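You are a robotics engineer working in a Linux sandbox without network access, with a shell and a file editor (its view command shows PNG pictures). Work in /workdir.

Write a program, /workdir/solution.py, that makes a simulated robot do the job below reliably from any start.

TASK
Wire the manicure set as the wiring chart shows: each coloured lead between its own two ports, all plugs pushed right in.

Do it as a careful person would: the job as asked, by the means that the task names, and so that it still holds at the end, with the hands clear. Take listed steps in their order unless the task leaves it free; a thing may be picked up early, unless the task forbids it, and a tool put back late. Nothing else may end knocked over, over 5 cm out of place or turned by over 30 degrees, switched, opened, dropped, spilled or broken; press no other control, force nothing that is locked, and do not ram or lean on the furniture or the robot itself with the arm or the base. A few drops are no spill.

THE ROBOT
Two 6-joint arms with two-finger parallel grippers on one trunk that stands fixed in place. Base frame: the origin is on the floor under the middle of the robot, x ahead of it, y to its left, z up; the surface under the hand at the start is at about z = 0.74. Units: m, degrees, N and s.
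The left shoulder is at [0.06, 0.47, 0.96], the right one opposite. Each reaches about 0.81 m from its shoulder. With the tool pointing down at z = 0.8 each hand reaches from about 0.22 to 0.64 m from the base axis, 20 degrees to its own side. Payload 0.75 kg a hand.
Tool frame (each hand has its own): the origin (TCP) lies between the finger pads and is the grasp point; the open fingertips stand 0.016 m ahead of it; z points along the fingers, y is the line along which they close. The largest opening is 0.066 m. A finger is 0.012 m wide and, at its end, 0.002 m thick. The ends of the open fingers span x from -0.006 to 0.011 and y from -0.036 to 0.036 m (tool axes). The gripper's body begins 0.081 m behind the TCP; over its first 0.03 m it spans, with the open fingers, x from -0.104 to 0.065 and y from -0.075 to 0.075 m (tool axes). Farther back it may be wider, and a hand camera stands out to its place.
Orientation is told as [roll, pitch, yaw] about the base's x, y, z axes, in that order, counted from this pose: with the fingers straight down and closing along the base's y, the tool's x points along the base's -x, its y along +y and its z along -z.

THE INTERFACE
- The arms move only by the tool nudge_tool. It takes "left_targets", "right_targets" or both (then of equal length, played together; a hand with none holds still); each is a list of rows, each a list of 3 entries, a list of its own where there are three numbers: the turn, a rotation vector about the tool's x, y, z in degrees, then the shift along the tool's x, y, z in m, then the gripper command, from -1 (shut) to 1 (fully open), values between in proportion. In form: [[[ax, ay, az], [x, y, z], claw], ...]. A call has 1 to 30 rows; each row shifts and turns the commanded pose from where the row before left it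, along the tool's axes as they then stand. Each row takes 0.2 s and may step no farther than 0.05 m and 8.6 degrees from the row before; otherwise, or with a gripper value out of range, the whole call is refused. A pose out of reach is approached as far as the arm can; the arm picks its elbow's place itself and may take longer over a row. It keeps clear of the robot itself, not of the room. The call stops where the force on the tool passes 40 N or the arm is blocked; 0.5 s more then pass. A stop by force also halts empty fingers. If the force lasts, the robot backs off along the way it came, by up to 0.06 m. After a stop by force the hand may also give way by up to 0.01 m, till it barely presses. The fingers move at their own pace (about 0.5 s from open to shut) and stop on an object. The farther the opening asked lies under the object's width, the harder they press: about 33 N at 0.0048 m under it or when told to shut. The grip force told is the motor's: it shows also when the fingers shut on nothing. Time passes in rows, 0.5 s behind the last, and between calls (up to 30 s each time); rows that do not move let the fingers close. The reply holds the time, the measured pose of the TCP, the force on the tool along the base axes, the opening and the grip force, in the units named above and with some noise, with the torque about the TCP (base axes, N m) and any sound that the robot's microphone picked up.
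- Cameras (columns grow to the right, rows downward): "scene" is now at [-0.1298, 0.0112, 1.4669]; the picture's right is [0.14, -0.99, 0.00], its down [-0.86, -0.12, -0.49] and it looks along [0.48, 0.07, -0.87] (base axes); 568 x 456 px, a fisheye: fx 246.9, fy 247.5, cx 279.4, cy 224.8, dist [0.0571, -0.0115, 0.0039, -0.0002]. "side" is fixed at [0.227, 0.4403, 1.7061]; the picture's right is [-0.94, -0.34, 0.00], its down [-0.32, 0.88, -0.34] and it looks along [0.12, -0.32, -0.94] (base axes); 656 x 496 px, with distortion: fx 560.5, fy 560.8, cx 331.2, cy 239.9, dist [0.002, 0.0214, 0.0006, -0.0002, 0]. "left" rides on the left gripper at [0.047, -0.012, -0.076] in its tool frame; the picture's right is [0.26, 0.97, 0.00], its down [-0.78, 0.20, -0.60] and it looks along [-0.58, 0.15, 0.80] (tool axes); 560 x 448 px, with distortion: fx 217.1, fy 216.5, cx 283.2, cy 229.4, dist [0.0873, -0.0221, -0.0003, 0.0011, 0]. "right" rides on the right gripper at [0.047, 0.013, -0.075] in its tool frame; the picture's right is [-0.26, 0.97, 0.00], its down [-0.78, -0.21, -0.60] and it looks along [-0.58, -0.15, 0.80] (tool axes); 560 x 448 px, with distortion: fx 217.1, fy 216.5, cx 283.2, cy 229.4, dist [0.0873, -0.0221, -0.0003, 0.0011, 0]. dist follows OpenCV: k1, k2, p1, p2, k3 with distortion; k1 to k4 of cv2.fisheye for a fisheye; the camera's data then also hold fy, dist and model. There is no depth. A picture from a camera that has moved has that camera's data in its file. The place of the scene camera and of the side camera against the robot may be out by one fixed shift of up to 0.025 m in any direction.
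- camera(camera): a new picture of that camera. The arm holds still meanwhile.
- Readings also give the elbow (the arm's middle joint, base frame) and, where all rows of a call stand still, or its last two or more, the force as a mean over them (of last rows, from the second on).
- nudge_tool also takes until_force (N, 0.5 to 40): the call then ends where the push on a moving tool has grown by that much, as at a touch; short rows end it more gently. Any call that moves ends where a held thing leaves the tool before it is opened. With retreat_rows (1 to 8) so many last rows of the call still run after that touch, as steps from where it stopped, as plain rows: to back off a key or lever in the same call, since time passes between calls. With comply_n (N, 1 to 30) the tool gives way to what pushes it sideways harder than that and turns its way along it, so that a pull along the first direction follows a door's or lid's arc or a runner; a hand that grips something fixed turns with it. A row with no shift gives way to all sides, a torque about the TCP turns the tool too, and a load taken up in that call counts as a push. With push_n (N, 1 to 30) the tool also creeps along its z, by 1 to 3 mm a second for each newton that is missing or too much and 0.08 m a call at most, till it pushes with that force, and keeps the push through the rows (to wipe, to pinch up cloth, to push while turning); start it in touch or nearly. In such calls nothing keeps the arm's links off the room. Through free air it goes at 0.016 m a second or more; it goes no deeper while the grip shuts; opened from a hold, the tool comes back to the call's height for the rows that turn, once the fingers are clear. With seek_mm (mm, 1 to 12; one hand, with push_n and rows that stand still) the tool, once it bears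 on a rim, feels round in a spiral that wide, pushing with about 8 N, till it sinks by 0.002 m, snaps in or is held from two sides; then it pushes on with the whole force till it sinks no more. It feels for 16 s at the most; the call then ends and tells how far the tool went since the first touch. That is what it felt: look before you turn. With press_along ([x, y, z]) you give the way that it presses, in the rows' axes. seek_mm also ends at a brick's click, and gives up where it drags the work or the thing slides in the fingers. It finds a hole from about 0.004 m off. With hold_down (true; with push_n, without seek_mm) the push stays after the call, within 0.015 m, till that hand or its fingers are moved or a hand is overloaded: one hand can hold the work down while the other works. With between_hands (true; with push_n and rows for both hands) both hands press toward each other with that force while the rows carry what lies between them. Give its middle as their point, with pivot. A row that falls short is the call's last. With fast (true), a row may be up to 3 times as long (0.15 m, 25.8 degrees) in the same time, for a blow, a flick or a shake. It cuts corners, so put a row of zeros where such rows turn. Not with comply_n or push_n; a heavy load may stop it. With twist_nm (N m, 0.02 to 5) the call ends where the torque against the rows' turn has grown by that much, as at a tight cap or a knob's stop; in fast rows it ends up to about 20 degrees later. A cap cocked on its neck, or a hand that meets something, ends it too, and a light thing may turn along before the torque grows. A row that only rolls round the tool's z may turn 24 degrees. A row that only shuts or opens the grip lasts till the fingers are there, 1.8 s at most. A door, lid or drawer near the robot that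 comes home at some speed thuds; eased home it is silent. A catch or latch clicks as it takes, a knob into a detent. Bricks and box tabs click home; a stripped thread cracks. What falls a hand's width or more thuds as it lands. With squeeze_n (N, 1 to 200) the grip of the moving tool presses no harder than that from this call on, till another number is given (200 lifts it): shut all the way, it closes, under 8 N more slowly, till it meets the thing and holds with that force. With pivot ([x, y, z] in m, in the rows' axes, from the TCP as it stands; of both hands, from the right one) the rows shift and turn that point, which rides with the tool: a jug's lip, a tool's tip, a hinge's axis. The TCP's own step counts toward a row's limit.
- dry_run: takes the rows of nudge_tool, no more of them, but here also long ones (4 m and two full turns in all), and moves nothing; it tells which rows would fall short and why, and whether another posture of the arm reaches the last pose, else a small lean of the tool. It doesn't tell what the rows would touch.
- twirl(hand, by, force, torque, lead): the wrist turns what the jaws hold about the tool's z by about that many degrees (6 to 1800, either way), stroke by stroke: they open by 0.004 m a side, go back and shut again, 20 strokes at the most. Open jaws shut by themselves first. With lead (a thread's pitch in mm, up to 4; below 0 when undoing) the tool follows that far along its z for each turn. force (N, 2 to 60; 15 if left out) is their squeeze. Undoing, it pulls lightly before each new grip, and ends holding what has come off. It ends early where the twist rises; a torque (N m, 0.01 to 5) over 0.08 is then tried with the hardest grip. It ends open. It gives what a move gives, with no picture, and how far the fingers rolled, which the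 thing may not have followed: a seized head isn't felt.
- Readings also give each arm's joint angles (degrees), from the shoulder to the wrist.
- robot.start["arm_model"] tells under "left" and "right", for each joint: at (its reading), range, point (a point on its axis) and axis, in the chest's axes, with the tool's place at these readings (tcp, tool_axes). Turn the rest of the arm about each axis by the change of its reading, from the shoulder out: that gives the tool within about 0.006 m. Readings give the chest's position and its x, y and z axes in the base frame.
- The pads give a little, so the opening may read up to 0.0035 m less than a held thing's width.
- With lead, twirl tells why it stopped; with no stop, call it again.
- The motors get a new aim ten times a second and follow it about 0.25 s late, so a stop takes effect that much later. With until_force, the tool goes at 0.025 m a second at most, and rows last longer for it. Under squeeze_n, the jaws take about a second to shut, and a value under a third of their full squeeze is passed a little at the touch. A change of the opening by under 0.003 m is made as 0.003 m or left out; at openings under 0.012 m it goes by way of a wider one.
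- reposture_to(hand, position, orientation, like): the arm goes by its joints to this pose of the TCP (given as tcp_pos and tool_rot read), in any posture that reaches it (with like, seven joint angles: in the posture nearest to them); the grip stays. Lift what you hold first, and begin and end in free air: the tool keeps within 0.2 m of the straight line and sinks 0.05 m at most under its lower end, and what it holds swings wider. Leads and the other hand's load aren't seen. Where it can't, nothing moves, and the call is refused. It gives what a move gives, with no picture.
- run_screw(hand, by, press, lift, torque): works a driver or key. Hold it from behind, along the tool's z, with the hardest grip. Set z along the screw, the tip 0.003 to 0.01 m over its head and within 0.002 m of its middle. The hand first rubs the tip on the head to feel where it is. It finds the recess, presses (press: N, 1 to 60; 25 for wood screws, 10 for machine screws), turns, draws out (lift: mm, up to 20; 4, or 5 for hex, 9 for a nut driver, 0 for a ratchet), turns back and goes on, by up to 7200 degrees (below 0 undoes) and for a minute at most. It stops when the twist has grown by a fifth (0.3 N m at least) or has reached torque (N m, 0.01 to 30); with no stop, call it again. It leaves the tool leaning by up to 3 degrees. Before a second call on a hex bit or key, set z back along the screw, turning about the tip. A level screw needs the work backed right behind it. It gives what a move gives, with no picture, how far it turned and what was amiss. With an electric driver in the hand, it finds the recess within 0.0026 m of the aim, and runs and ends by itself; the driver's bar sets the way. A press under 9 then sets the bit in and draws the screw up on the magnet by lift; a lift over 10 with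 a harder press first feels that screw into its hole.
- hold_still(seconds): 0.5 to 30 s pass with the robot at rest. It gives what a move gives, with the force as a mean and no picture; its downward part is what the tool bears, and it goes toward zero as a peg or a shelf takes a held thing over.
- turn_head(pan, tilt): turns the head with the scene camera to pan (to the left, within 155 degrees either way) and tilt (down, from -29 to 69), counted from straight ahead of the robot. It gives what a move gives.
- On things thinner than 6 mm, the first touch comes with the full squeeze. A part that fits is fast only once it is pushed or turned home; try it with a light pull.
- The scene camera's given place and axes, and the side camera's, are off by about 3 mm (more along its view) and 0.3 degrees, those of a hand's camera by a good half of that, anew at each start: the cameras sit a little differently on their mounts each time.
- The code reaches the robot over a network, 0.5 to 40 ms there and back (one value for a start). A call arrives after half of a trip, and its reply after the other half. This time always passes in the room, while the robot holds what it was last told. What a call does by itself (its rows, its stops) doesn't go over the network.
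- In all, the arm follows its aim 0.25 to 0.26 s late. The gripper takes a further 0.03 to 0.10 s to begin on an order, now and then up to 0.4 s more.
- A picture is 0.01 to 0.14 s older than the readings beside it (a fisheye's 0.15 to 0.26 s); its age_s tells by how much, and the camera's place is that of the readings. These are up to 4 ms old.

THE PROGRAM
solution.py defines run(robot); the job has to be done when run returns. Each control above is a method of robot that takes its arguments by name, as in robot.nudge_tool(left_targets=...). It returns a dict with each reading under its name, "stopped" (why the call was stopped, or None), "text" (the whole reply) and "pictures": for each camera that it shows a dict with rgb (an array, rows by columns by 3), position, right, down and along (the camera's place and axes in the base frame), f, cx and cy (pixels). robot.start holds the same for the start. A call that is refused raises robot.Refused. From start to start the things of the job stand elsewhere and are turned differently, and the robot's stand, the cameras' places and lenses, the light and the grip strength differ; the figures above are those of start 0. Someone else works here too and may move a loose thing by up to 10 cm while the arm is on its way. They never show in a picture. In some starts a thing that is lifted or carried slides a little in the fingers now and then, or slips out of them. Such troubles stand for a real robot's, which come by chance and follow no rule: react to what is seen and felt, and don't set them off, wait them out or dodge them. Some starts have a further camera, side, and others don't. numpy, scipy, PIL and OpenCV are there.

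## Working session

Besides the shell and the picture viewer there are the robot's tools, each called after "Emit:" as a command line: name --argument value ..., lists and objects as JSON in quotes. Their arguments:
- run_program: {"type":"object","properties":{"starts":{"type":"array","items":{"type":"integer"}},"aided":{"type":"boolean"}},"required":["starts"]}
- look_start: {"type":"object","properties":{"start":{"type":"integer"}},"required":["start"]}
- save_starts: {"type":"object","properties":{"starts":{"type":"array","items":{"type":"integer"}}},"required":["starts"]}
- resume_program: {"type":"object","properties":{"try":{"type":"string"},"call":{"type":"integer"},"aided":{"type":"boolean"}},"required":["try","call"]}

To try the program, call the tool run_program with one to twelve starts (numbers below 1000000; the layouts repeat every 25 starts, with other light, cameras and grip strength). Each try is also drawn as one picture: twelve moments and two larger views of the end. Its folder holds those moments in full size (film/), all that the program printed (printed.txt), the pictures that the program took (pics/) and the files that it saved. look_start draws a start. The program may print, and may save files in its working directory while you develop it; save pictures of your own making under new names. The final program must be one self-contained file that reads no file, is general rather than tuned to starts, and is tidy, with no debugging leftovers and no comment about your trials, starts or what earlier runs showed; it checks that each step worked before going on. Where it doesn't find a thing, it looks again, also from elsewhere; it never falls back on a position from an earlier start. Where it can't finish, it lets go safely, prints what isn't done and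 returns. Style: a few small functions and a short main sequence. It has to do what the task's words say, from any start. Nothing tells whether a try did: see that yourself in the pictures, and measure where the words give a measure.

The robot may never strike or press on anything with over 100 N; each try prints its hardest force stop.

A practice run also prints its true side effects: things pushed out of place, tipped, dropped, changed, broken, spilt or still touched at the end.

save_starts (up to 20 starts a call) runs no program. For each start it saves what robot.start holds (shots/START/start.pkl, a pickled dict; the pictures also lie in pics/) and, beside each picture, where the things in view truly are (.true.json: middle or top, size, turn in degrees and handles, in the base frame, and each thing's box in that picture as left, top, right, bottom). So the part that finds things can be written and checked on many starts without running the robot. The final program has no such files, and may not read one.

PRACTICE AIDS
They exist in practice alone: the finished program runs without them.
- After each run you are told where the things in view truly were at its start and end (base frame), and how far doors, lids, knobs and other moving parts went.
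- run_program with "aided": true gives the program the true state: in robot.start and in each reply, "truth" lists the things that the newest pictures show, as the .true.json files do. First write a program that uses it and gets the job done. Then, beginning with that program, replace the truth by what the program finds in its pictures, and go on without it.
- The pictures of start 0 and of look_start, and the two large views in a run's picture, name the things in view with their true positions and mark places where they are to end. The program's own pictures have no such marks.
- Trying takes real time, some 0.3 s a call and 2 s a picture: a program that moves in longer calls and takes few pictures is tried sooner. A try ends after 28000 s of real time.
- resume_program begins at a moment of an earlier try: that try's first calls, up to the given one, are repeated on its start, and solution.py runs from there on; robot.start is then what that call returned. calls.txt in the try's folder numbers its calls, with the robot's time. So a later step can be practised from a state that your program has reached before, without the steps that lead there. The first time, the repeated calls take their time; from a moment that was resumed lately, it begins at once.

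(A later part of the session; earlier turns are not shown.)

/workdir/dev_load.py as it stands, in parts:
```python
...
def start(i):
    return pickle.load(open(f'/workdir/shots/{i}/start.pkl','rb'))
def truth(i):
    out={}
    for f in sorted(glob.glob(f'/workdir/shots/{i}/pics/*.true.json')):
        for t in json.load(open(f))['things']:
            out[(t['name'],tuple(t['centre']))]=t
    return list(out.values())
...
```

```bash
cd /workdir; ls; ls src runs; cat src/a_head.py src/b_face.py
```

```text
dev_cam.py
dev_err.py
dev_fit.py
dev_fit2.py
dev_fit3.py
dev_kin.py
dev_load.py
dev_tmpl.py
dev_tmpl2.py
exp.py
lib0.py
pics
rows.pkl
runs
shots
show.py
solution.py
src
start0
tmpl.pkl
tmpl2.pkl
tmpl3.pkl
v
views.pkl
views4.pkl
views5.pkl
runs:
003_start0
004_start9
005_start9
006_start0
006_start14
006_start7
007_start0
007_start14
007_start7

src:
a_head.py
b_face.py
"""Wires the manicure set: finds each lead's plugs, carries them to their ports and pushes them home."""
from functools import lru_cache
from itertools import product

import cv2
import numpy as np
from scipy.optimize import least_squares
from scipy.spatial.transform import Rotation

TABLE = 0.74
UP = np.array([0.0, 0.0, 1.0])
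TOOL_DOWN = np.diag([-1.0, 1.0, -1.0])


# ---------------------------------------------------------------- geometry

def unit(v):
    return v / np.linalg.norm(v, axis=-1, keepdims=True)


def turn(vector):
    return Rotation.from_rotvec(vector).as_matrix()


def turn_of(matrix):
    return Rotation.from_matrix(matrix).as_rotvec()


def heading(yaw):
    return np.array([np.cos(yaw), np.sin(yaw), 0.0])


def yaw_of(v):
    return np.arctan2(v[1], v[0])


def pose(axes, origin):
    matrix = np.eye(4)
    matrix[:3, :3], matrix[:3, 3] = axes, origin
    return matrix


def carry(matrix, points):
    return np.asarray(points) @ matrix[:3, :3].T + matrix[:3, 3]


def moved(matrix, step):
    """The pose shifted by step[:3] and turned by step[3:], both in its own axes."""
    return matrix @ pose(turn(step[3:]), step[:3])


def step_between(start, end):
    relative = np.linalg.inv(start) @ end
    return np.r_[relative[:3, 3], turn_of(relative[:3, :3])]


class View:
    """One picture with its lens and the pose that the robot gives for its camera."""

    def __init__(self, picture):
        self.rgb = picture["rgb"]
        self.grey = self.rgb[..., 1].astype(np.float32)
        axes = np.array([picture["right"], picture["down"], picture["along"]]).T
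        self.pose = pose(Rotation.from_matrix(axes).as_matrix(), picture["position"])
        self.focal = np.array([picture["f"], picture.get("fy", picture["f"])])
        self.centre = np.array([picture["cx"], picture["cy"]])
        self.dist = np.array(picture.get("dist", np.zeros(5)), float)
        self.fisheye = picture.get("model") == "fisheye"
        self.free = np.ones(self.grey.shape, np.uint8)

    def pixels(self, points):
        """Pixels of points given in the camera's own axes."""
        depth = np.maximum(points[..., 2], 1e-4)
        x, y, d = points[..., 0] / depth, points[..., 1] / depth, self.dist
        if self.fisheye:
            radius = np.hypot(x, y) + 1e-12
            a = np.arctan(radius)
            k = a * (1 + d[0] * a ** 2 + d[1] * a ** 4 + d[2] * a ** 6 + d[3] * a ** 8) / radius
            return np.stack([x * k, y * k], -1) * self.focal + self.centre
        r2 = np.minimum(x * x + y * y, 3.5)
        k = 1 + d[0] * r2 + d[1] * r2 ** 2 + d[4] * r2 ** 3
        bent = [x * k + 2 * d[2] * x * y + d[3] * (r2 + 2 * x * x), y * k + d[2] * (r2 + 2 * y * y) + 2 * d[3] * x * y]
        return np.stack(bent, -1) * self.focal + self.centre

    def project(self, points):
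        return self.pixels(carry(np.linalg.inv(self.pose), points))

    def sample(self, image, points):
        """The image's values at a grid of points given in the base frame."""
        at = self.project(points).astype(np.float32)
        return cv2.remap(image, at[..., 0], at[..., 1], cv2.INTER_LINEAR)


# ---------------------------------------------------------------- the units' front faces
# Face axes: to the right, up, and out towards the robot, from the middle of the lower edge.

PORT_HEIGHT, RING_RADIUS, HOLE_RADIUS = 0.036, 0.009, 0.0035
# Lettering in mm: baseline, height, and where one letter gives way to the next, counted from the word's middle.
WORDS = {
    "POWER": (53.4, 9.0, [-23.4, -15.4, -6.1, 6.4, 14.5, 23.3]),
    "MOTOR": (53.3, 9.2, [-23.6, -13.4, -3.3, 4.2, 14.3, 23.7]),
    "FAN": (50.6, 13.6, [-18.0, -8.6, 5.2, 17.9]),
    "LAMP": (51.6, 12.1, [-23.1, -13.8, -1.3, 12.1, 23.5]),
    "DRILL": (51.8, 11.4, [-23.4, -12.0, -0.3, 3.9, 14.1, 23.9]),
    "NAIL LAMP": (3.0, 13.6, [-30.9, -23.2, -14.9, -11.2, -3.8, -1.3, 4.4, 12.7, 22.6, 30.6]),
    "DUST EXTRACTOR": (3.2, 12.7, [-49.5, -41.5, -33.5, -26.3, -19.7, -16.1, -10.3, -2.8, 3.8, 11.4, 18.9, 26.9, 33.0, 41.5, 49.4]),
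    "POWER HUB": (3.5, 12.7, [-34.2, -27.1, -19.0, -7.7, -1.5, 6.3, 9.7, 17.9, 26.4, 34.5]),
    "DRILL CONTROL": (3.1, 12.8, [-43.7, -35.6, -27.8, -24.2, -17.7, -10.9, -8.9, -0.9, 7.5, 15.2, 21.9, 29.3, 37.8, 44.5]),
    "HANDPIECE DOCK": (5.4, 9.2, [-35.8, -30.0, -24.1, -18.7, -12.5, -7.1, -4.7, -0.3, 5.7, 10.3, 12.6, 18.5, 24.3, 30.1, 35.6]),
}
STROKE = {"label": 0.14, "name": 0.115}
GAP = {"label": 0.13, "name": 0.125}
# The ports from left to right, as the chart has them too: unit, label, place along the face.
PORTS = [("NAIL LAMP", "POWER", 0.05), ("DUST EXTRACTOR", "POWER", 0.035),
         ("POWER HUB", "FAN", -0.06), ("POWER HUB", "LAMP", 0.0), ("POWER HUB", "DRILL", 0.06),
         ("DRILL CONTROL", "POWER", -0.04), ("DRILL CONTROL", "MOTOR", 0.04), ("HANDPIECE DOCK", "MOTOR", 0.0)]
DARK_INK = ("NAIL LAMP", "DUST EXTRACTOR")
CELL = 0.0005


@lru_cache(None)
def glyph(letter, stroke):
    """A letter's ink, 100 pixels each way, with a blank border."""
    ink = np.zeros((200, 200), np.uint8)
    cv2.putText(ink, letter, (25, 160), cv2.FONT_HERSHEY_SIMPLEX, 4, 255, round(110 * stroke))
    x, y, w, h = cv2.boundingRect(ink) if ink.any() else (0, 0, 1, 1)
    return np.pad(cv2.resize(ink[y:y + h, x:x + w], (100, 100)), 1).astype(np.float32) / 255


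def word_ink(text, kind, u, v, blur):
    """The blurred ink of a word on a regular grid of places, in mm."""
    baseline, height, edges = WORDS[text]
    fine_u, fine_v = np.meshgrid(np.arange(u.min() - 6, u.max() + 6, 0.125), np.arange(v.min() - 6, v.max() + 6, 0.125))
    ink, gap = 0, GAP[kind] * height
    for letter, left, right in zip(text, edges, edges[1:]):
        across = (fine_u - left - gap / 2) / (right - left - gap) * 100 + 0.5
        down = (baseline + height - fine_v) / height * 100 + 0.5
        ink = ink + cv2.remap(glyph(letter, STROKE[kind]), np.float32(across), np.float32(down), cv2.INTER_LINEAR)
    return cv2.GaussianBlur(ink, (0, 0), blur * 8)[48::4, 48::4][:u.shape[0], :u.shape[1]]


@lru_cache(None)
def face_marks(name, blur):
    """Each word and ring of a face as a grid of points with its blurred layers of ink."""
    marks, labels = [], [(label, place) for owner, label, place in PORTS if owner == name]
    for text, place in labels + [(name, 0.0)]:
        baseline, height, edges = WORDS[text]
        u, v = np.meshgrid(np.arange(edges[0] - 1.5, edges[-1] + 1.5, 0.5), baseline + np.arange(-1.5, height + 2, 0.5))
        ink = word_ink(text, "name" if text == name else "label", u, v, blur)
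        marks.append((np.stack([u / 1e3 + place, v / 1e3, 0 * u], -1), [-ink if name in DARK_INK else ink]))
    for _, place in labels:
        u, v = np.meshgrid(*[np.arange(-0.012, 0.0121, CELL)] * 2)
        hole, ring = (1 / (1 + np.exp((np.hypot(u, v) - r) * 1700 / blur)) for r in (HOLE_RADIUS, RING_RADIUS))
        marks.append((np.stack([u + place, v + PORT_HEIGHT, 0 * u], -1), [-hole, ring]))
    return marks


def mark_equations(view, face, points, layers, blur):
    """Normal equations for the face's pose from one mark, and how well the mark matches."""
    world = carry(face, points)
    seen = view.sample(view.free * np.float32(1), world) > 0.99
    grey = view.sample(view.grey, world)
    if blur > 0.7:
        sigma = np.sqrt(blur ** 2 - 0.7 ** 2) / (1e3 * CELL)
        grey = cv2.GaussianBlur(grey * seen, (0, 0), sigma) / (cv2.GaussianBlur(np.float32(seen), (0, 0), sigma) + 1e-6)
    if seen.sum() < 150 or layers[0][seen].std() + layers[-1][seen].std() < 0.12:
        return None
    spots, grey = points[seen], grey[seen]
    offset = (spots[:, :2] - spots[:, :2].mean(0)) * 100
    shading = np.c_[np.ones(len(spots)), offset, offset[:, 0] ** 2]
    basis = np.c_[np.array([layer[seen] for layer in layers]).T, shading]
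    fit = np.linalg.lstsq(basis, grey, rcond=None)[0]
    residual = grey - basis @ fit
    unexplained = grey - shading @ np.linalg.lstsq(shading, grey, rcond=None)[0]
    match = np.sqrt(max(0, 1 - residual.var() / (unexplained.var() + 1))) * (fit[0] > 0 or len(layers) > 1)
    dv, du = (slope[seen] / CELL for slope in np.gradient(sum(a * layer for a, layer in zip(fit, layers))))
    sight = spots - carry(np.linalg.inv(face), view.pose[:3, 3])
    slope = np.c_[du, dv, -(du * sight[:, 0] + dv * sight[:, 1]) / sight[:, 2]]
    jacobian = -np.c_[slope, np.cross(spots, slope)]
    jacobian -= basis @ np.linalg.lstsq(basis, jacobian, rcond=None)[0]
    noise = residual.var() + 1
    weight = match ** 4 / (1 + residual ** 2 / (4 * noise)) / (noise * 25 * blur ** 2)
    return jacobian.T * weight @ jacobian, jacobian.T * weight @ residual, match, seen.sum()


def align_face(view, name, face, prior, stiffness, blurs=(2.5, 2.5, 2.5, 1.5, 1.5, 1.5, 0.8, 0.8, 0.8, 0.8)):
    """Refines a face's pose in one picture. Gives the pose, its information, the match and the area seen."""
    for blur in blurs:
        parts = [mark_equations(view, face, *mark, blur) for mark in face_marks(name, blur)]
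        parts = [part for part in parts if part]
        if not parts:
            return face, stiffness, 0.0, 0.0
        information = stiffness + sum(part[0] for part in parts)
        pull = sum(part[1] for part in parts) + stiffness @ step_between(face, prior)
        face = moved(face, np.linalg.solve(information, pull))
    area = sum(part[3] for part in parts)
    return face, information, sum(part[2] * part[3] for part in parts) / area, area * CELL ** 2
```

```bash
cd /workdir; cat dev_kin.py lib0.py exp.py dev_load.py show.py
```

```text
import numpy as np
from scipy.spatial.transform import Rotation as Rot
R0=np.diag([-1.,1,-1])
def rot(r,p,y): return Rot.from_euler('xyz',[r,p,y],degrees=True).as_matrix()@R0
J6=[0,1,3,4,5,6]
class Kin:
    def __init__(s,m):
        s.at=np.radians(m['at'])[J6]; s.pt=np.array(m['point'])[J6]+[0,0,.96]; a=np.array(m['axis'])[J6]; s.ax=a/np.linalg.norm(a,axis=1)[:,None]
        s.tcp=np.array(m['tcp'])+[0,0,.96]; s.R=Rot.from_matrix(np.array(m['tool_axes']).T).as_matrix()
    def fk(s,q):
        R=np.eye(3);t=np.zeros(3);A=[];P=[]
        for i in range(6):
            A.append(R@s.ax[i]);P.append(R@s.pt[i]+t)
            Ri=Rot.from_rotvec(s.ax[i]*(q[i]-s.at[i])).as_matrix()
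            t=t+R@(s.pt[i]-Ri@s.pt[i]);R=R@Ri
        p=R@s.tcp+t;A=np.array(A);P=np.array(P)
        return p,R@s.R,np.vstack([np.cross(A,p-P).T,A.T])
    def ik(s,p,R,q):
        q=q.copy()
        for _ in range(60):
            a,B,J=s.fk(q); e=np.r_[p-a,Rot.from_matrix(R@B.T).as_rotvec()]
            if abs(e).max()<1e-6:break
            d=np.linalg.solve(J.T@J+1e-6*np.eye(6),J.T@e); q+=d/max(1,abs(d).max()/.3)
        s.err=abs(e).max()
        return q
def frame(yaw,tilt,roll=0):
    return Rot.from_euler('ZXY',[yaw,roll,-tilt],degrees=True).as_matrix()@R0
import pickle, time, os
class Arm0:
    def __init__(s,robot,h,log):
        s.robot=robot;s.h=h;s.log=log;s.K=Kin(robot.start['arm_model'][h]);s.r=robot.start
        s.p=np.array(s.r[h+'_tcp_pos']);s.R=rot(*s.r[h+'_tool_rot']);s.g=1;s.qc=s.q()
    def pose(s): return np.array(s.r[s.h+'_tcp_pos']),rot(*s.r[s.h+'_tool_rot'])
    def q(s): return np.radians(s.r[s.h+'_joint angles'])[J6]
    def go(s,p,R,g=None,step=.03,hold=0,quiet=False,**kw):
        if g is not None:s.g=g
        p0,Ra=s.p,s.R; p=np.array(p,float)
        rv=Rot.from_matrix(Ra.T@R).as_rotvec(degrees=True)
        n=int(max(1,np.ceil(np.linalg.norm(p-p0)/step),np.ceil(np.linalg.norm(rv)/6)))
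        rows=[];Rc=Ra
        for i in range(n):
            rows.append([(rv/n).tolist(),(Rc.T@(p-p0)/n).tolist(),s.g]); Rc=Rc@Rot.from_rotvec(rv/n,degrees=True).as_matrix()
        rows+=[[[0,0,0],[0,0,0],s.g]]*hold
        h=s.h
        s.r=r=s.robot.nudge_tool(**{h+'_targets':rows},**kw)
        s.p,s.R=p,R; s.qc=s.K.ik(p,R,s.q())
        if not quiet: print(h,'cmd',p.round(4),Rot.from_matrix(R@R0).as_euler('xyz',degrees=True).round(1),'got',r[h+'_tcp_pos'],r[h+'_tool_rot'],r[h+'_contact_force'],r[h+'_opening'],r['stopped'],r['t'],[l for l in r['text'].split('\n') if 'reach' in l or 'sound' in l or 'heard' in l])
        s.log.append(dict(r,hand=h,qc=s.qc,pc=p,Rc=R)); return r
    def goq(s,q,**kw):
        p,R,_=s.K.fk(q); return s.go(p,R,**kw)
    def cam(s,c=None,tag=''):
        r=s.robot.camera(camera=c or s.h); s.log.append(dict(s.r,pictures=r['pictures'],truth=r.get('truth'),hand=s.h,tag=tag)); return r
    CEN=np.radians([0,-.35,.05,-.1,0,.1]); BAND=np.radians([.15,1.0,.5,.25,.35,.2])
    def qm(s):
        q=s.q(); return (q+s.K.ik(*s.pose(),q))/2
    def settle(s,p,R,tol=.0008,n=8,g=None,verbose=False,**kw):
        p=np.array(p,float)
        for k in range(n):
            q=s.qm(); qs=s.K.ik(p,R,q); e=qs-q; pm,Rm=s.pose()
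            err=np.linalg.norm(p-pm); ae=np.degrees(Rot.from_matrix(R@Rm.T).magnitude())
            if verbose: print('   ',k,((p-pm)*1e3).round(1),round(ae,1),np.degrees(e).round(2))
            if err<tol and ae<.7 and g is None: break
            lag=s.qc-q-s.CEN; sg=np.sign(e)
            big=np.abs(e)>np.radians(2)
            new=np.where(big,sg*s.BAND,sg*np.maximum(.8*s.BAND,sg*lag))
            qc=np.where(np.abs(e)>np.radians(.06),qs+s.CEN+new,s.qc)
            s.goq(qc,quiet=True,g=g,**kw); g=None
        pm,Rm=s.pose()
        print(s.h,'settle',k,p.round(4),((p-pm)*1e3).round(1),s.r[s.h+'_tool_rot'],s.r[s.h+'_contact_force'],s.r[s.h+'_opening'],s.r['stopped'],s.r['t'])
W={'nail lamp':.19,'dust extractor':.17,'power hub':.19,'drill control':.15,'handpiece dock':.08}
def run(robot):
    LOG=[]
    R=Arm0(robot,'right',LOG);L=Arm0(robot,'left',LOG)
    robot.turn_head(pan=8,tilt=50)
    R.go([.35,-.35,1.05],frame(0,0),quiet=True);L.go([.35,.6,1.05],frame(0,0),quiet=True)
    D={}
    for c in('scene','side'):
        for t in R.cam(c)['truth']:
            if t['name'] in W: D[t['name']]=t
    x=robot.start['left_tcp_pos'][0]
    KN={.355:{'dust extractor':([.639,.37],-93),'power hub':([.634,.157],-91),'drill control':([.632,-.036],-85)},.3572:{'dust extractor':([.605,.325],-90),'power hub':([.573,.122],-86)},.3272:{'power hub':([.545,.121],-90)}}
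    D={n:dict(centre=c,yaw=y) for n,(c,y) in KN[x].items()}
    def ok(A,p,M):
        q=A.K.ik(p,M,A.q()); return A.K.err<1e-4 and q[4]>.15 and q[2]>.35
    for A,names in((R,['handpiece dock','drill control','power hub']),(L,['nail lamp','dust extractor','power hub'])):
        sg=1 if A is R else -1
        for n in names:
            if n not in D: continue
            t=D[n];a=np.radians(t['yaw']+90);f=np.array([np.cos(a),np.sin(a),0]);u=np.array([f[1],-f[0],0])
            o=np.array([*t['centre'][:2],.74])-.075*f
            us={'handpiece dock':[.02,0,-.02],'drill control':[.04,0,-.04],'power hub':[.06,.03,0,-.03,-.06],'dust extractor':[.035,0,-.03],'nail lamp':[.04,0,-.03]}[n][::sg]
            for k,uu in enumerate(us):
                for (back,z,yaw,tilt) in[(.04,.04,0,12),(.06,.06,15*sg,15),(.09,.08,-10*sg,15)][::(-1)**k]:
                    d=Rot.from_euler('z',yaw,degrees=True).apply(f)
                    p=o+uu*u-back*d+[0,0,z]
                    for roll in(0,15,25):
                        M=frame(t['yaw']+90+yaw,tilt,roll*sg)
                        if ok(A,p,M):
                            r=A.go(p,M,quiet=True,hold=1);A.cam(tag=n)
                            if r['stopped'] or 'reach' in r['text']: print(r['text'])
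                            break
        A.go([.33,-.3*sg,1.0],frame(0,0),quiet=True)
    pickle.dump((LOG,D),open('log.pkl','wb'))
import pickle, json, numpy as np, cv2, glob, os
def start(i):
    return pickle.load(open(f'/workdir/shots/{i}/start.pkl','rb'))
def truth(i):
    out={}
    for f in sorted(glob.glob(f'/workdir/shots/{i}/pics/*.true.json')):
        for t in json.load(open(f))['things']:
            out[(t['name'],tuple(t['centre']))]=t
    return list(out.values())
def save(name,rgb,s=1):
    if s!=1: rgb=cv2.resize(rgb,None,fx=s,fy=s,interpolation=cv2.INTER_CUBIC)
    cv2.imwrite('/workdir/v/'+name+'.png',rgb[...,::-1] if rgb.ndim==3 else rgb)
def grid(ims,n):
    h=max(i.shape[0] for i in ims); w=max(i.shape[1] for i in ims)
    rows=(len(ims)+n-1)//n
    G=np.zeros((rows*h,n*w,3),np.uint8)
    for k,i in enumerate(ims):
        if i.ndim==2: i=np.dstack([i]*3)
        G[k//n*h:k//n*h+i.shape[0],k%n*w:k%n*w+i.shape[1]]=i
    return G
import sys
from dev_load import *
d=sorted(glob.glob('runs/*'))[-1] if len(sys.argv)<2 or sys.argv[1]=='-' else glob.glob('runs/'+sys.argv[1]+'*')[0]
L=pickle.load(open(d+'/log.pkl','rb'))
ims=[np.ascontiguousarray(p['rgb'][::-1,::-1]) if c in('left','right') else p['rgb'].copy() for r in L for c,p in r['pictures'].items()]
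for k,i in enumerate(ims): cv2.putText(i,str(k),(5,25),0,.8,(255,255,0),2)
print(d,len(ims))
sel=eval(sys.argv[2]) if len(sys.argv)>2 else range(min(12,len(ims)))
save('g1',grid([ims[k] for k in sel],3))
```

View /workdir/start0/pics/000_scene.png

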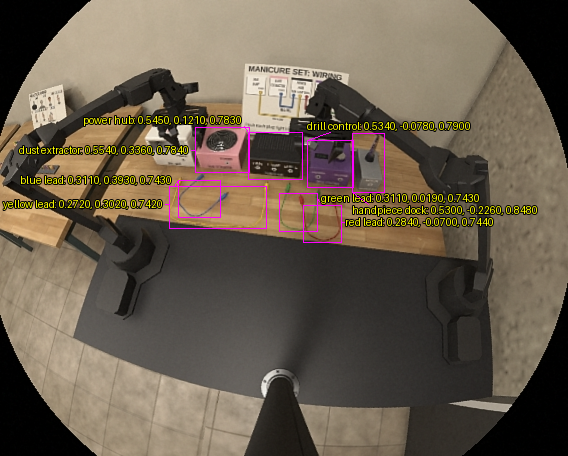

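View /workdir/start0/pics/000_right.png

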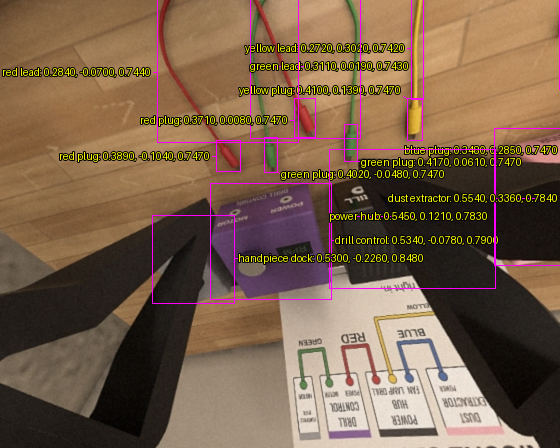

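```bash
cd /workdir; python -c "
from dev_load import *
for t in truth(0): print(t)
s=start(0); print(s.keys()); print(s['text'])
"; ls runs/005_start9 runs/004_start9; cat dev_cam.py
```

```text
{'name': 'yellow lead', 'centre': [0.272, 0.302, 0.742], 'corners': [[0.388, 0.138, 0.747], [0.371, 0.477, 0.747], [0.245, 0.458, 0.742], [0.254, 0.151, 0.742]], 'top_z': 0.747, 'box': [242, 249, 379, 461]}
{'name': 'yellow plug', 'centre': [0.393, 0.478, 0.747], 'size': [0.014, 0.014, 0.048], 'yaw': -87.0, 'tilt': 90, 'foot_top_z': [0.74, 0.754], 'box': [214, 427, 242, 441]}
{'name': 'yellow plug', 'centre': [0.41, 0.139, 0.747], 'size': [0.014, 0.014, 0.048], 'yaw': -87.0, 'tilt': 90, 'foot_top_z': [0.74, 0.754], 'box': [282, 236, 303, 242]}
{'name': 'blue lead', 'centre': [0.311, 0.393, 0.743], 'corners': [[0.407, 0.413, 0.747], [0.312, 0.452, 0.742], [0.257, 0.365, 0.742], [0.329, 0.297, 0.747]], 'top_z': 0.747, 'box': [236, 371, 334, 437]}
{'name': 'blue plug', 'centre': [0.425, 0.401, 0.747], 'size': [0.014, 0.014, 0.048], 'yaw': -124.0, 'tilt': 90, 'foot_top_z': [0.74, 0.754], 'box': [220, 368, 237, 393]}
{'name': 'blue plug', 'centre': [0.348, 0.285, 0.747], 'size': [0.014, 0.014, 0.048], 'yaw': -124.0, 'tilt': 90, 'foot_top_z': [0.74, 0.754]}
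{'name': 'green lead', 'centre': [0.311, 0.019, 0.743], 'corners': [[0.395, 0.064, 0.747], [0.273, 0.062, 0.742], [0.263, -0.014, 0.742], [0.381, -0.045, 0.747]], 'top_z': 0.747, 'box': [318, 161, 400, 233]}
{'name': 'green plug', 'centre': [0.417, 0.061, 0.747], 'size': [0.014, 0.014, 0.048], 'yaw': -97.0, 'tilt': 90, 'foot_top_z': [0.74, 0.754], 'box': [295, 197, 319, 210]}
{'name': 'green plug', 'centre': [0.402, -0.048, 0.747], 'size': [0.014, 0.014, 0.048], 'yaw': -97.0, 'tilt': 90, 'foot_top_z': [0.74, 0.754], 'box': [323, 150, 346, 163]}
{'name': 'red lead', 'centre': [0.284, -0.07, 0.744], 'corners': [[0.368, -0.11, 0.747], [0.35, 0.003, 0.747], [0.24, -0.032, 0.746], [0.256, -0.12, 0.742]], 'top_z': 0.747, 'box': [353, 134, 427, 194]}
{'name': 'red plug', 'centre': [0.371, 0.008, 0.747], 'size': [0.014, 0.014, 0.048], 'yaw': -75.0, 'tilt': 90, 'foot_top_z': [0.739, 0.755], 'box': [327, 182, 353, 191]}
{'name': 'red plug', 'centre': [0.389, -0.104, 0.747], 'size': [0.014, 0.014, 0.048], 'yaw': -75.0, 'tilt': 90, 'foot_top_z': [0.74, 0.754], 'box': [338, 130, 362, 138]}
{'name': 'drill control', 'centre': [0.534, -0.078, 0.79], 'size': [0.15, 0.15, 0.101], 'yaw': -89.0, 'tilt': 0, 'foot_top_z': [0.74, 0.841], 'box': [219, 58, 324, 167]}
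{'name': 'power hub', 'centre': [0.545, 0.121, 0.783], 'size': [0.19, 0.15, 0.086], 'yaw': -90.0, 'tilt': 0, 'foot_top_z': [0.74, 0.826], 'box': [159, 135, 286, 270]}
{'name': 'dust extractor', 'centre': [0.554, 0.336, 0.784], 'size': [0.17, 0.15, 0.087], 'yaw': -89.0, 'tilt': 0, 'foot_top_z': [0.74, 0.827], 'box': [96, 246, 229, 379]}
{'name': 'handpiece dock', 'centre': [0.53, -0.226, 0.848], 'size': [0.08, 0.15, 0.215], 'yaw': -86.0, 'tilt': 0, 'foot_top_z': [0.74, 0.955], 'box': [260, -17, 334, 89]}
dict_keys(['stopped', 'text', 't', 'left_tcp_pos', 'left_tool_rot', 'left_contact_force', 'left_wrist_torque', 'left_opening', 'left_gripper_force', 'left_joint angles', 'left_elbow', 'right_tcp_pos', 'right_tool_rot', 'right_contact_force', 'right_wrist_torque', 'right_opening', 'right_gripper_force', 'right_joint angles', 'right_elbow', 'chest position', 'chest axes', 'head pan, tilt', 'pictures', 'arm_model'])
t: 0.0
left_tcp_pos: [0.3272, 0.332, 1.0207]
left_tool_rot: [0.2, 0.4, 0.0]
left_contact_force: [0.1, -0.1, -0.5]
left_wrist_torque: [-0.01, -0.02, -0.02]
left_opening: 0.066
left_gripper_force: 0.0
left_joint angles: [27.3, -10.1, 0.0, 108.8, 0.0, 81.8, 27.2]
left_elbow: [0.0649, 0.467, 1.2658]
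right_tcp_pos: [0.3531, -0.0206, 0.9856]
right_tool_rot: [-0.7, 0.5, 0.1]
right_contact_force: [-0.2, -0.1, -0.4]
right_wrist_torque: [-0.01, 0.0, 0.0]
right_opening: 0.066
right_gripper_force: 0.0
right_joint angles: [56.9, 41.1, 0.0, 41.6, 0.0, 98.2, 56.7]
right_elbow: [0.192, -0.2669, 1.1471]
chest position: [-0.0001, -0.0001, 0.96]
chest axes: [[1.0, -0.0002, 0.0], [0.0002, 1.0, 0.0], [0.0, 0.0, 1.0]]
head pan, tilt: [8.2, 60.7]
runs/004_start9:
calls.txt
film
film.png
log.pkl
pics
printed.txt
solution.py

runs/005_start9:
calls.txt
film
film.png
log.pkl
pics
printed.txt
solution.py
import numpy as np, cv2
from scipy.spatial.transform import Rotation as Rot
class Cam:
    def __init__(s,p):
        s.rgb=p['rgb'];s.t=np.array(p['position'],float);s.R=Rot.from_matrix(np.array([p['right'],p['down'],p['along']]).T).as_matrix()
        s.f=np.array([p['f'],p['fy']]);s.c=np.array([p['cx'],p['cy']]);s.d=np.array(p['dist']);s.fish=p['model']=='fisheye'
        s.K=np.array([[s.f[0],0,s.c[0]],[0,s.f[1],s.c[1]],[0,0,1]])
    def pix(s,X):
        z=np.maximum(X[...,2],1e-4);x=X[...,0]/z;y=X[...,1]/z;r2=x*x+y*y;d=s.d
        if s.fish:
            r=np.sqrt(r2)+1e-12;a=np.arctan(r);k=a*(1+d[0]*a**2+d[1]*a**4+d[2]*a**6+d[3]*a**8)/r
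            return np.stack([x*k,y*k],-1)*s.f+s.c
        r2=np.minimum(r2,3.5)
        k=1+d[0]*r2+d[1]*r2**2+d[4]*r2**3
        return np.stack([x*k+2*d[2]*x*y+d[3]*(r2+2*x*x),y*k+d[2]*(r2+2*y*y)+2*d[3]*x*y],-1)*s.f+s.c
    def proj(s,P): return s.pix((np.asarray(P)-s.t)@s.R)
    def ray(s,uv):
        uv=np.asarray(uv,float);q=uv.reshape(-1,1,2)
        n=(cv2.fisheye.undistortPoints(q,s.K,s.d) if s.fish else cv2.undistortPointsIter(q,s.K,s.d,None,None,(3,30,1e-9))).reshape(uv.shape)
        return np.concatenate([n,np.ones_like(n[...,:1])],-1)
    def sample(s,P,img=None,interp=cv2.INTER_LINEAR):
        uv=s.proj(P).astype(np.float32)
        return cv2.remap(s.rgb if img is None else img,uv[...,0],uv[...,1],interp)
def face_grid(c,yaw,w,h,res=.0005,m=.01):
    a=np.radians(yaw+90);n=np.array([np.cos(a),np.sin(a),0]);u=np.array([np.sin(a),-np.cos(a),0])
    o=np.array([c[0],c[1],.74])-.075*n
    U,V=np.meshgrid(np.arange(-w/2-m,w/2+m,res),np.arange(h+m,-m,-res))
    return o+U[...,None]*u+V[...,None]*[0,0,1]
```

```bash
cd /workdir; python show.py 005_start9; cat runs/005_start9/solution.py | sed -n '/^def run/,$p'; python - <<'E'
import pickle
L=pickle.load(open('/workdir/runs/005_start9/log.pkl','rb'))
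k=0
for r in L:
    if r['pictures']:
        print(k,r.get('tag'),r['hand'],r[r['hand']+'_tcp_pos'],r[r['hand']+'_tool_rot'],r[r['hand']+'_opening']);k+=1
E
```

```text
runs/005_start9 18
def run(robot):
    LOG=[]
    R=Arm0(robot,'right',LOG);L=Arm0(robot,'left',LOG)
    # look at the right gripper from the left hand
    R.go([.40,.0,.90],rot(0,0,0),g=-.5)
    L.go([.36,.2,.95],rot(0,0,0)); 
    L.go([.38,.16,.95],rot(0,-45,-90)); L.cam()
    L.go([.38,.14,.90],rot(0,-60,-90)); L.cam()
    L.go([.35,.3,.98],rot(0,0,0)); 
    for T,(x,y,yaw) in((-15,(.474,-.062,18)),(-40,(.421,-.272,30))):
        Rg=rot(0,T,yaw); d=np.array([np.cos(np.radians(yaw)),np.sin(np.radians(yaw)),0])
        P=np.array([x,y,.747])-.004*d-.008*Rg[:,2]
        R.go(P+[0,0,.12],Rg,g=0);R.cam()
        R.settle(P+[0,0,.05],Rg,verbose=True);R.cam()
        R.settle(P+[0,0,.015],Rg,verbose=True);R.cam()
        R.settle(P,Rg,verbose=True);R.cam()
        R.go(R.p,R.R,g=-1,hold=3);R.cam()
        R.go(P+[0,0,.04],Rg);R.cam()
        Rg=rot(0,T,0)
        Q=np.array([.47,-.10,.775])-.008*Rg[:,2]
        if T==-40: Q[1]=-.18
        R.settle(Q,Rg,verbose=True);R.cam()
        R.settle(Q+[.02,0,0],Rg);R.cam()
        R.go(P+[0,0,.02],rot(0,T,yaw));R.go(P+[0,0,.005],rot(0,T,yaw));R.go(R.p,R.R,g=0,hold=3);R.go(P+[0,0,.1],R.R)
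    pickle.dump(LOG,open('log.pkl','wb'))
0  left [0.3776, 0.1615, 0.952] [0.5, -44.9, -90.5] 0.0659
1  left [0.3817, 0.139, 0.9079] [2.1, -59.8, -92.3] 0.0659
2  right [0.4655, -0.0636, 0.8602] [-0.7, -13.2, 17.8] 0.0328
3  right [0.4673, -0.0642, 0.8039] [0.0, -14.9, 18.0] 0.0328
4  right [0.4675, -0.0629, 0.7693] [0.3, -15.0, 17.7] 0.0328
5  right [0.4697, -0.0616, 0.7591] [0.8, -15.4, 17.2] 0.0338
6  right [0.4663, -0.0596, 0.7589] [0.4, -15.3, 18.7] 0.0126
7  right [0.463, -0.0662, 0.7749] [-0.7, -13.3, 18.2] 0.0126
8  right [0.4679, -0.0999, 0.783] [-0.1, -14.7, -0.1] 0.0126
9  right [0.4889, -0.0995, 0.7823] [0.1, -15.0, -0.2] 0.0126
10  right [0.4133, -0.2679, 0.8685] [0.0, -38.6, 29.8] 0.0336
11  right [0.4096, -0.2601, 0.8685] [0.4, -39.2, 30.4] 0.0336
12  right [0.4092, -0.2591, 0.8368] [-0.7, -39.5, 32.7] 0.0336
13  right [0.4077, -0.2609, 0.8208] [0.7, -39.2, 30.3] 0.0336
14  right [0.4074, -0.2619, 0.8203] [0.6, -39.1, 30.2] 0.0
15  right [0.4102, -0.2612, 0.8542] [0.5, -38.6, 30.1] 0.0
16  right [0.4117, -0.2589, 0.8569] [0.5, -38.9, 30.2] 0.0
17  right [0.4309, -0.2482, 0.8671] [0.6, -40.3, 30.0] 0.0
```

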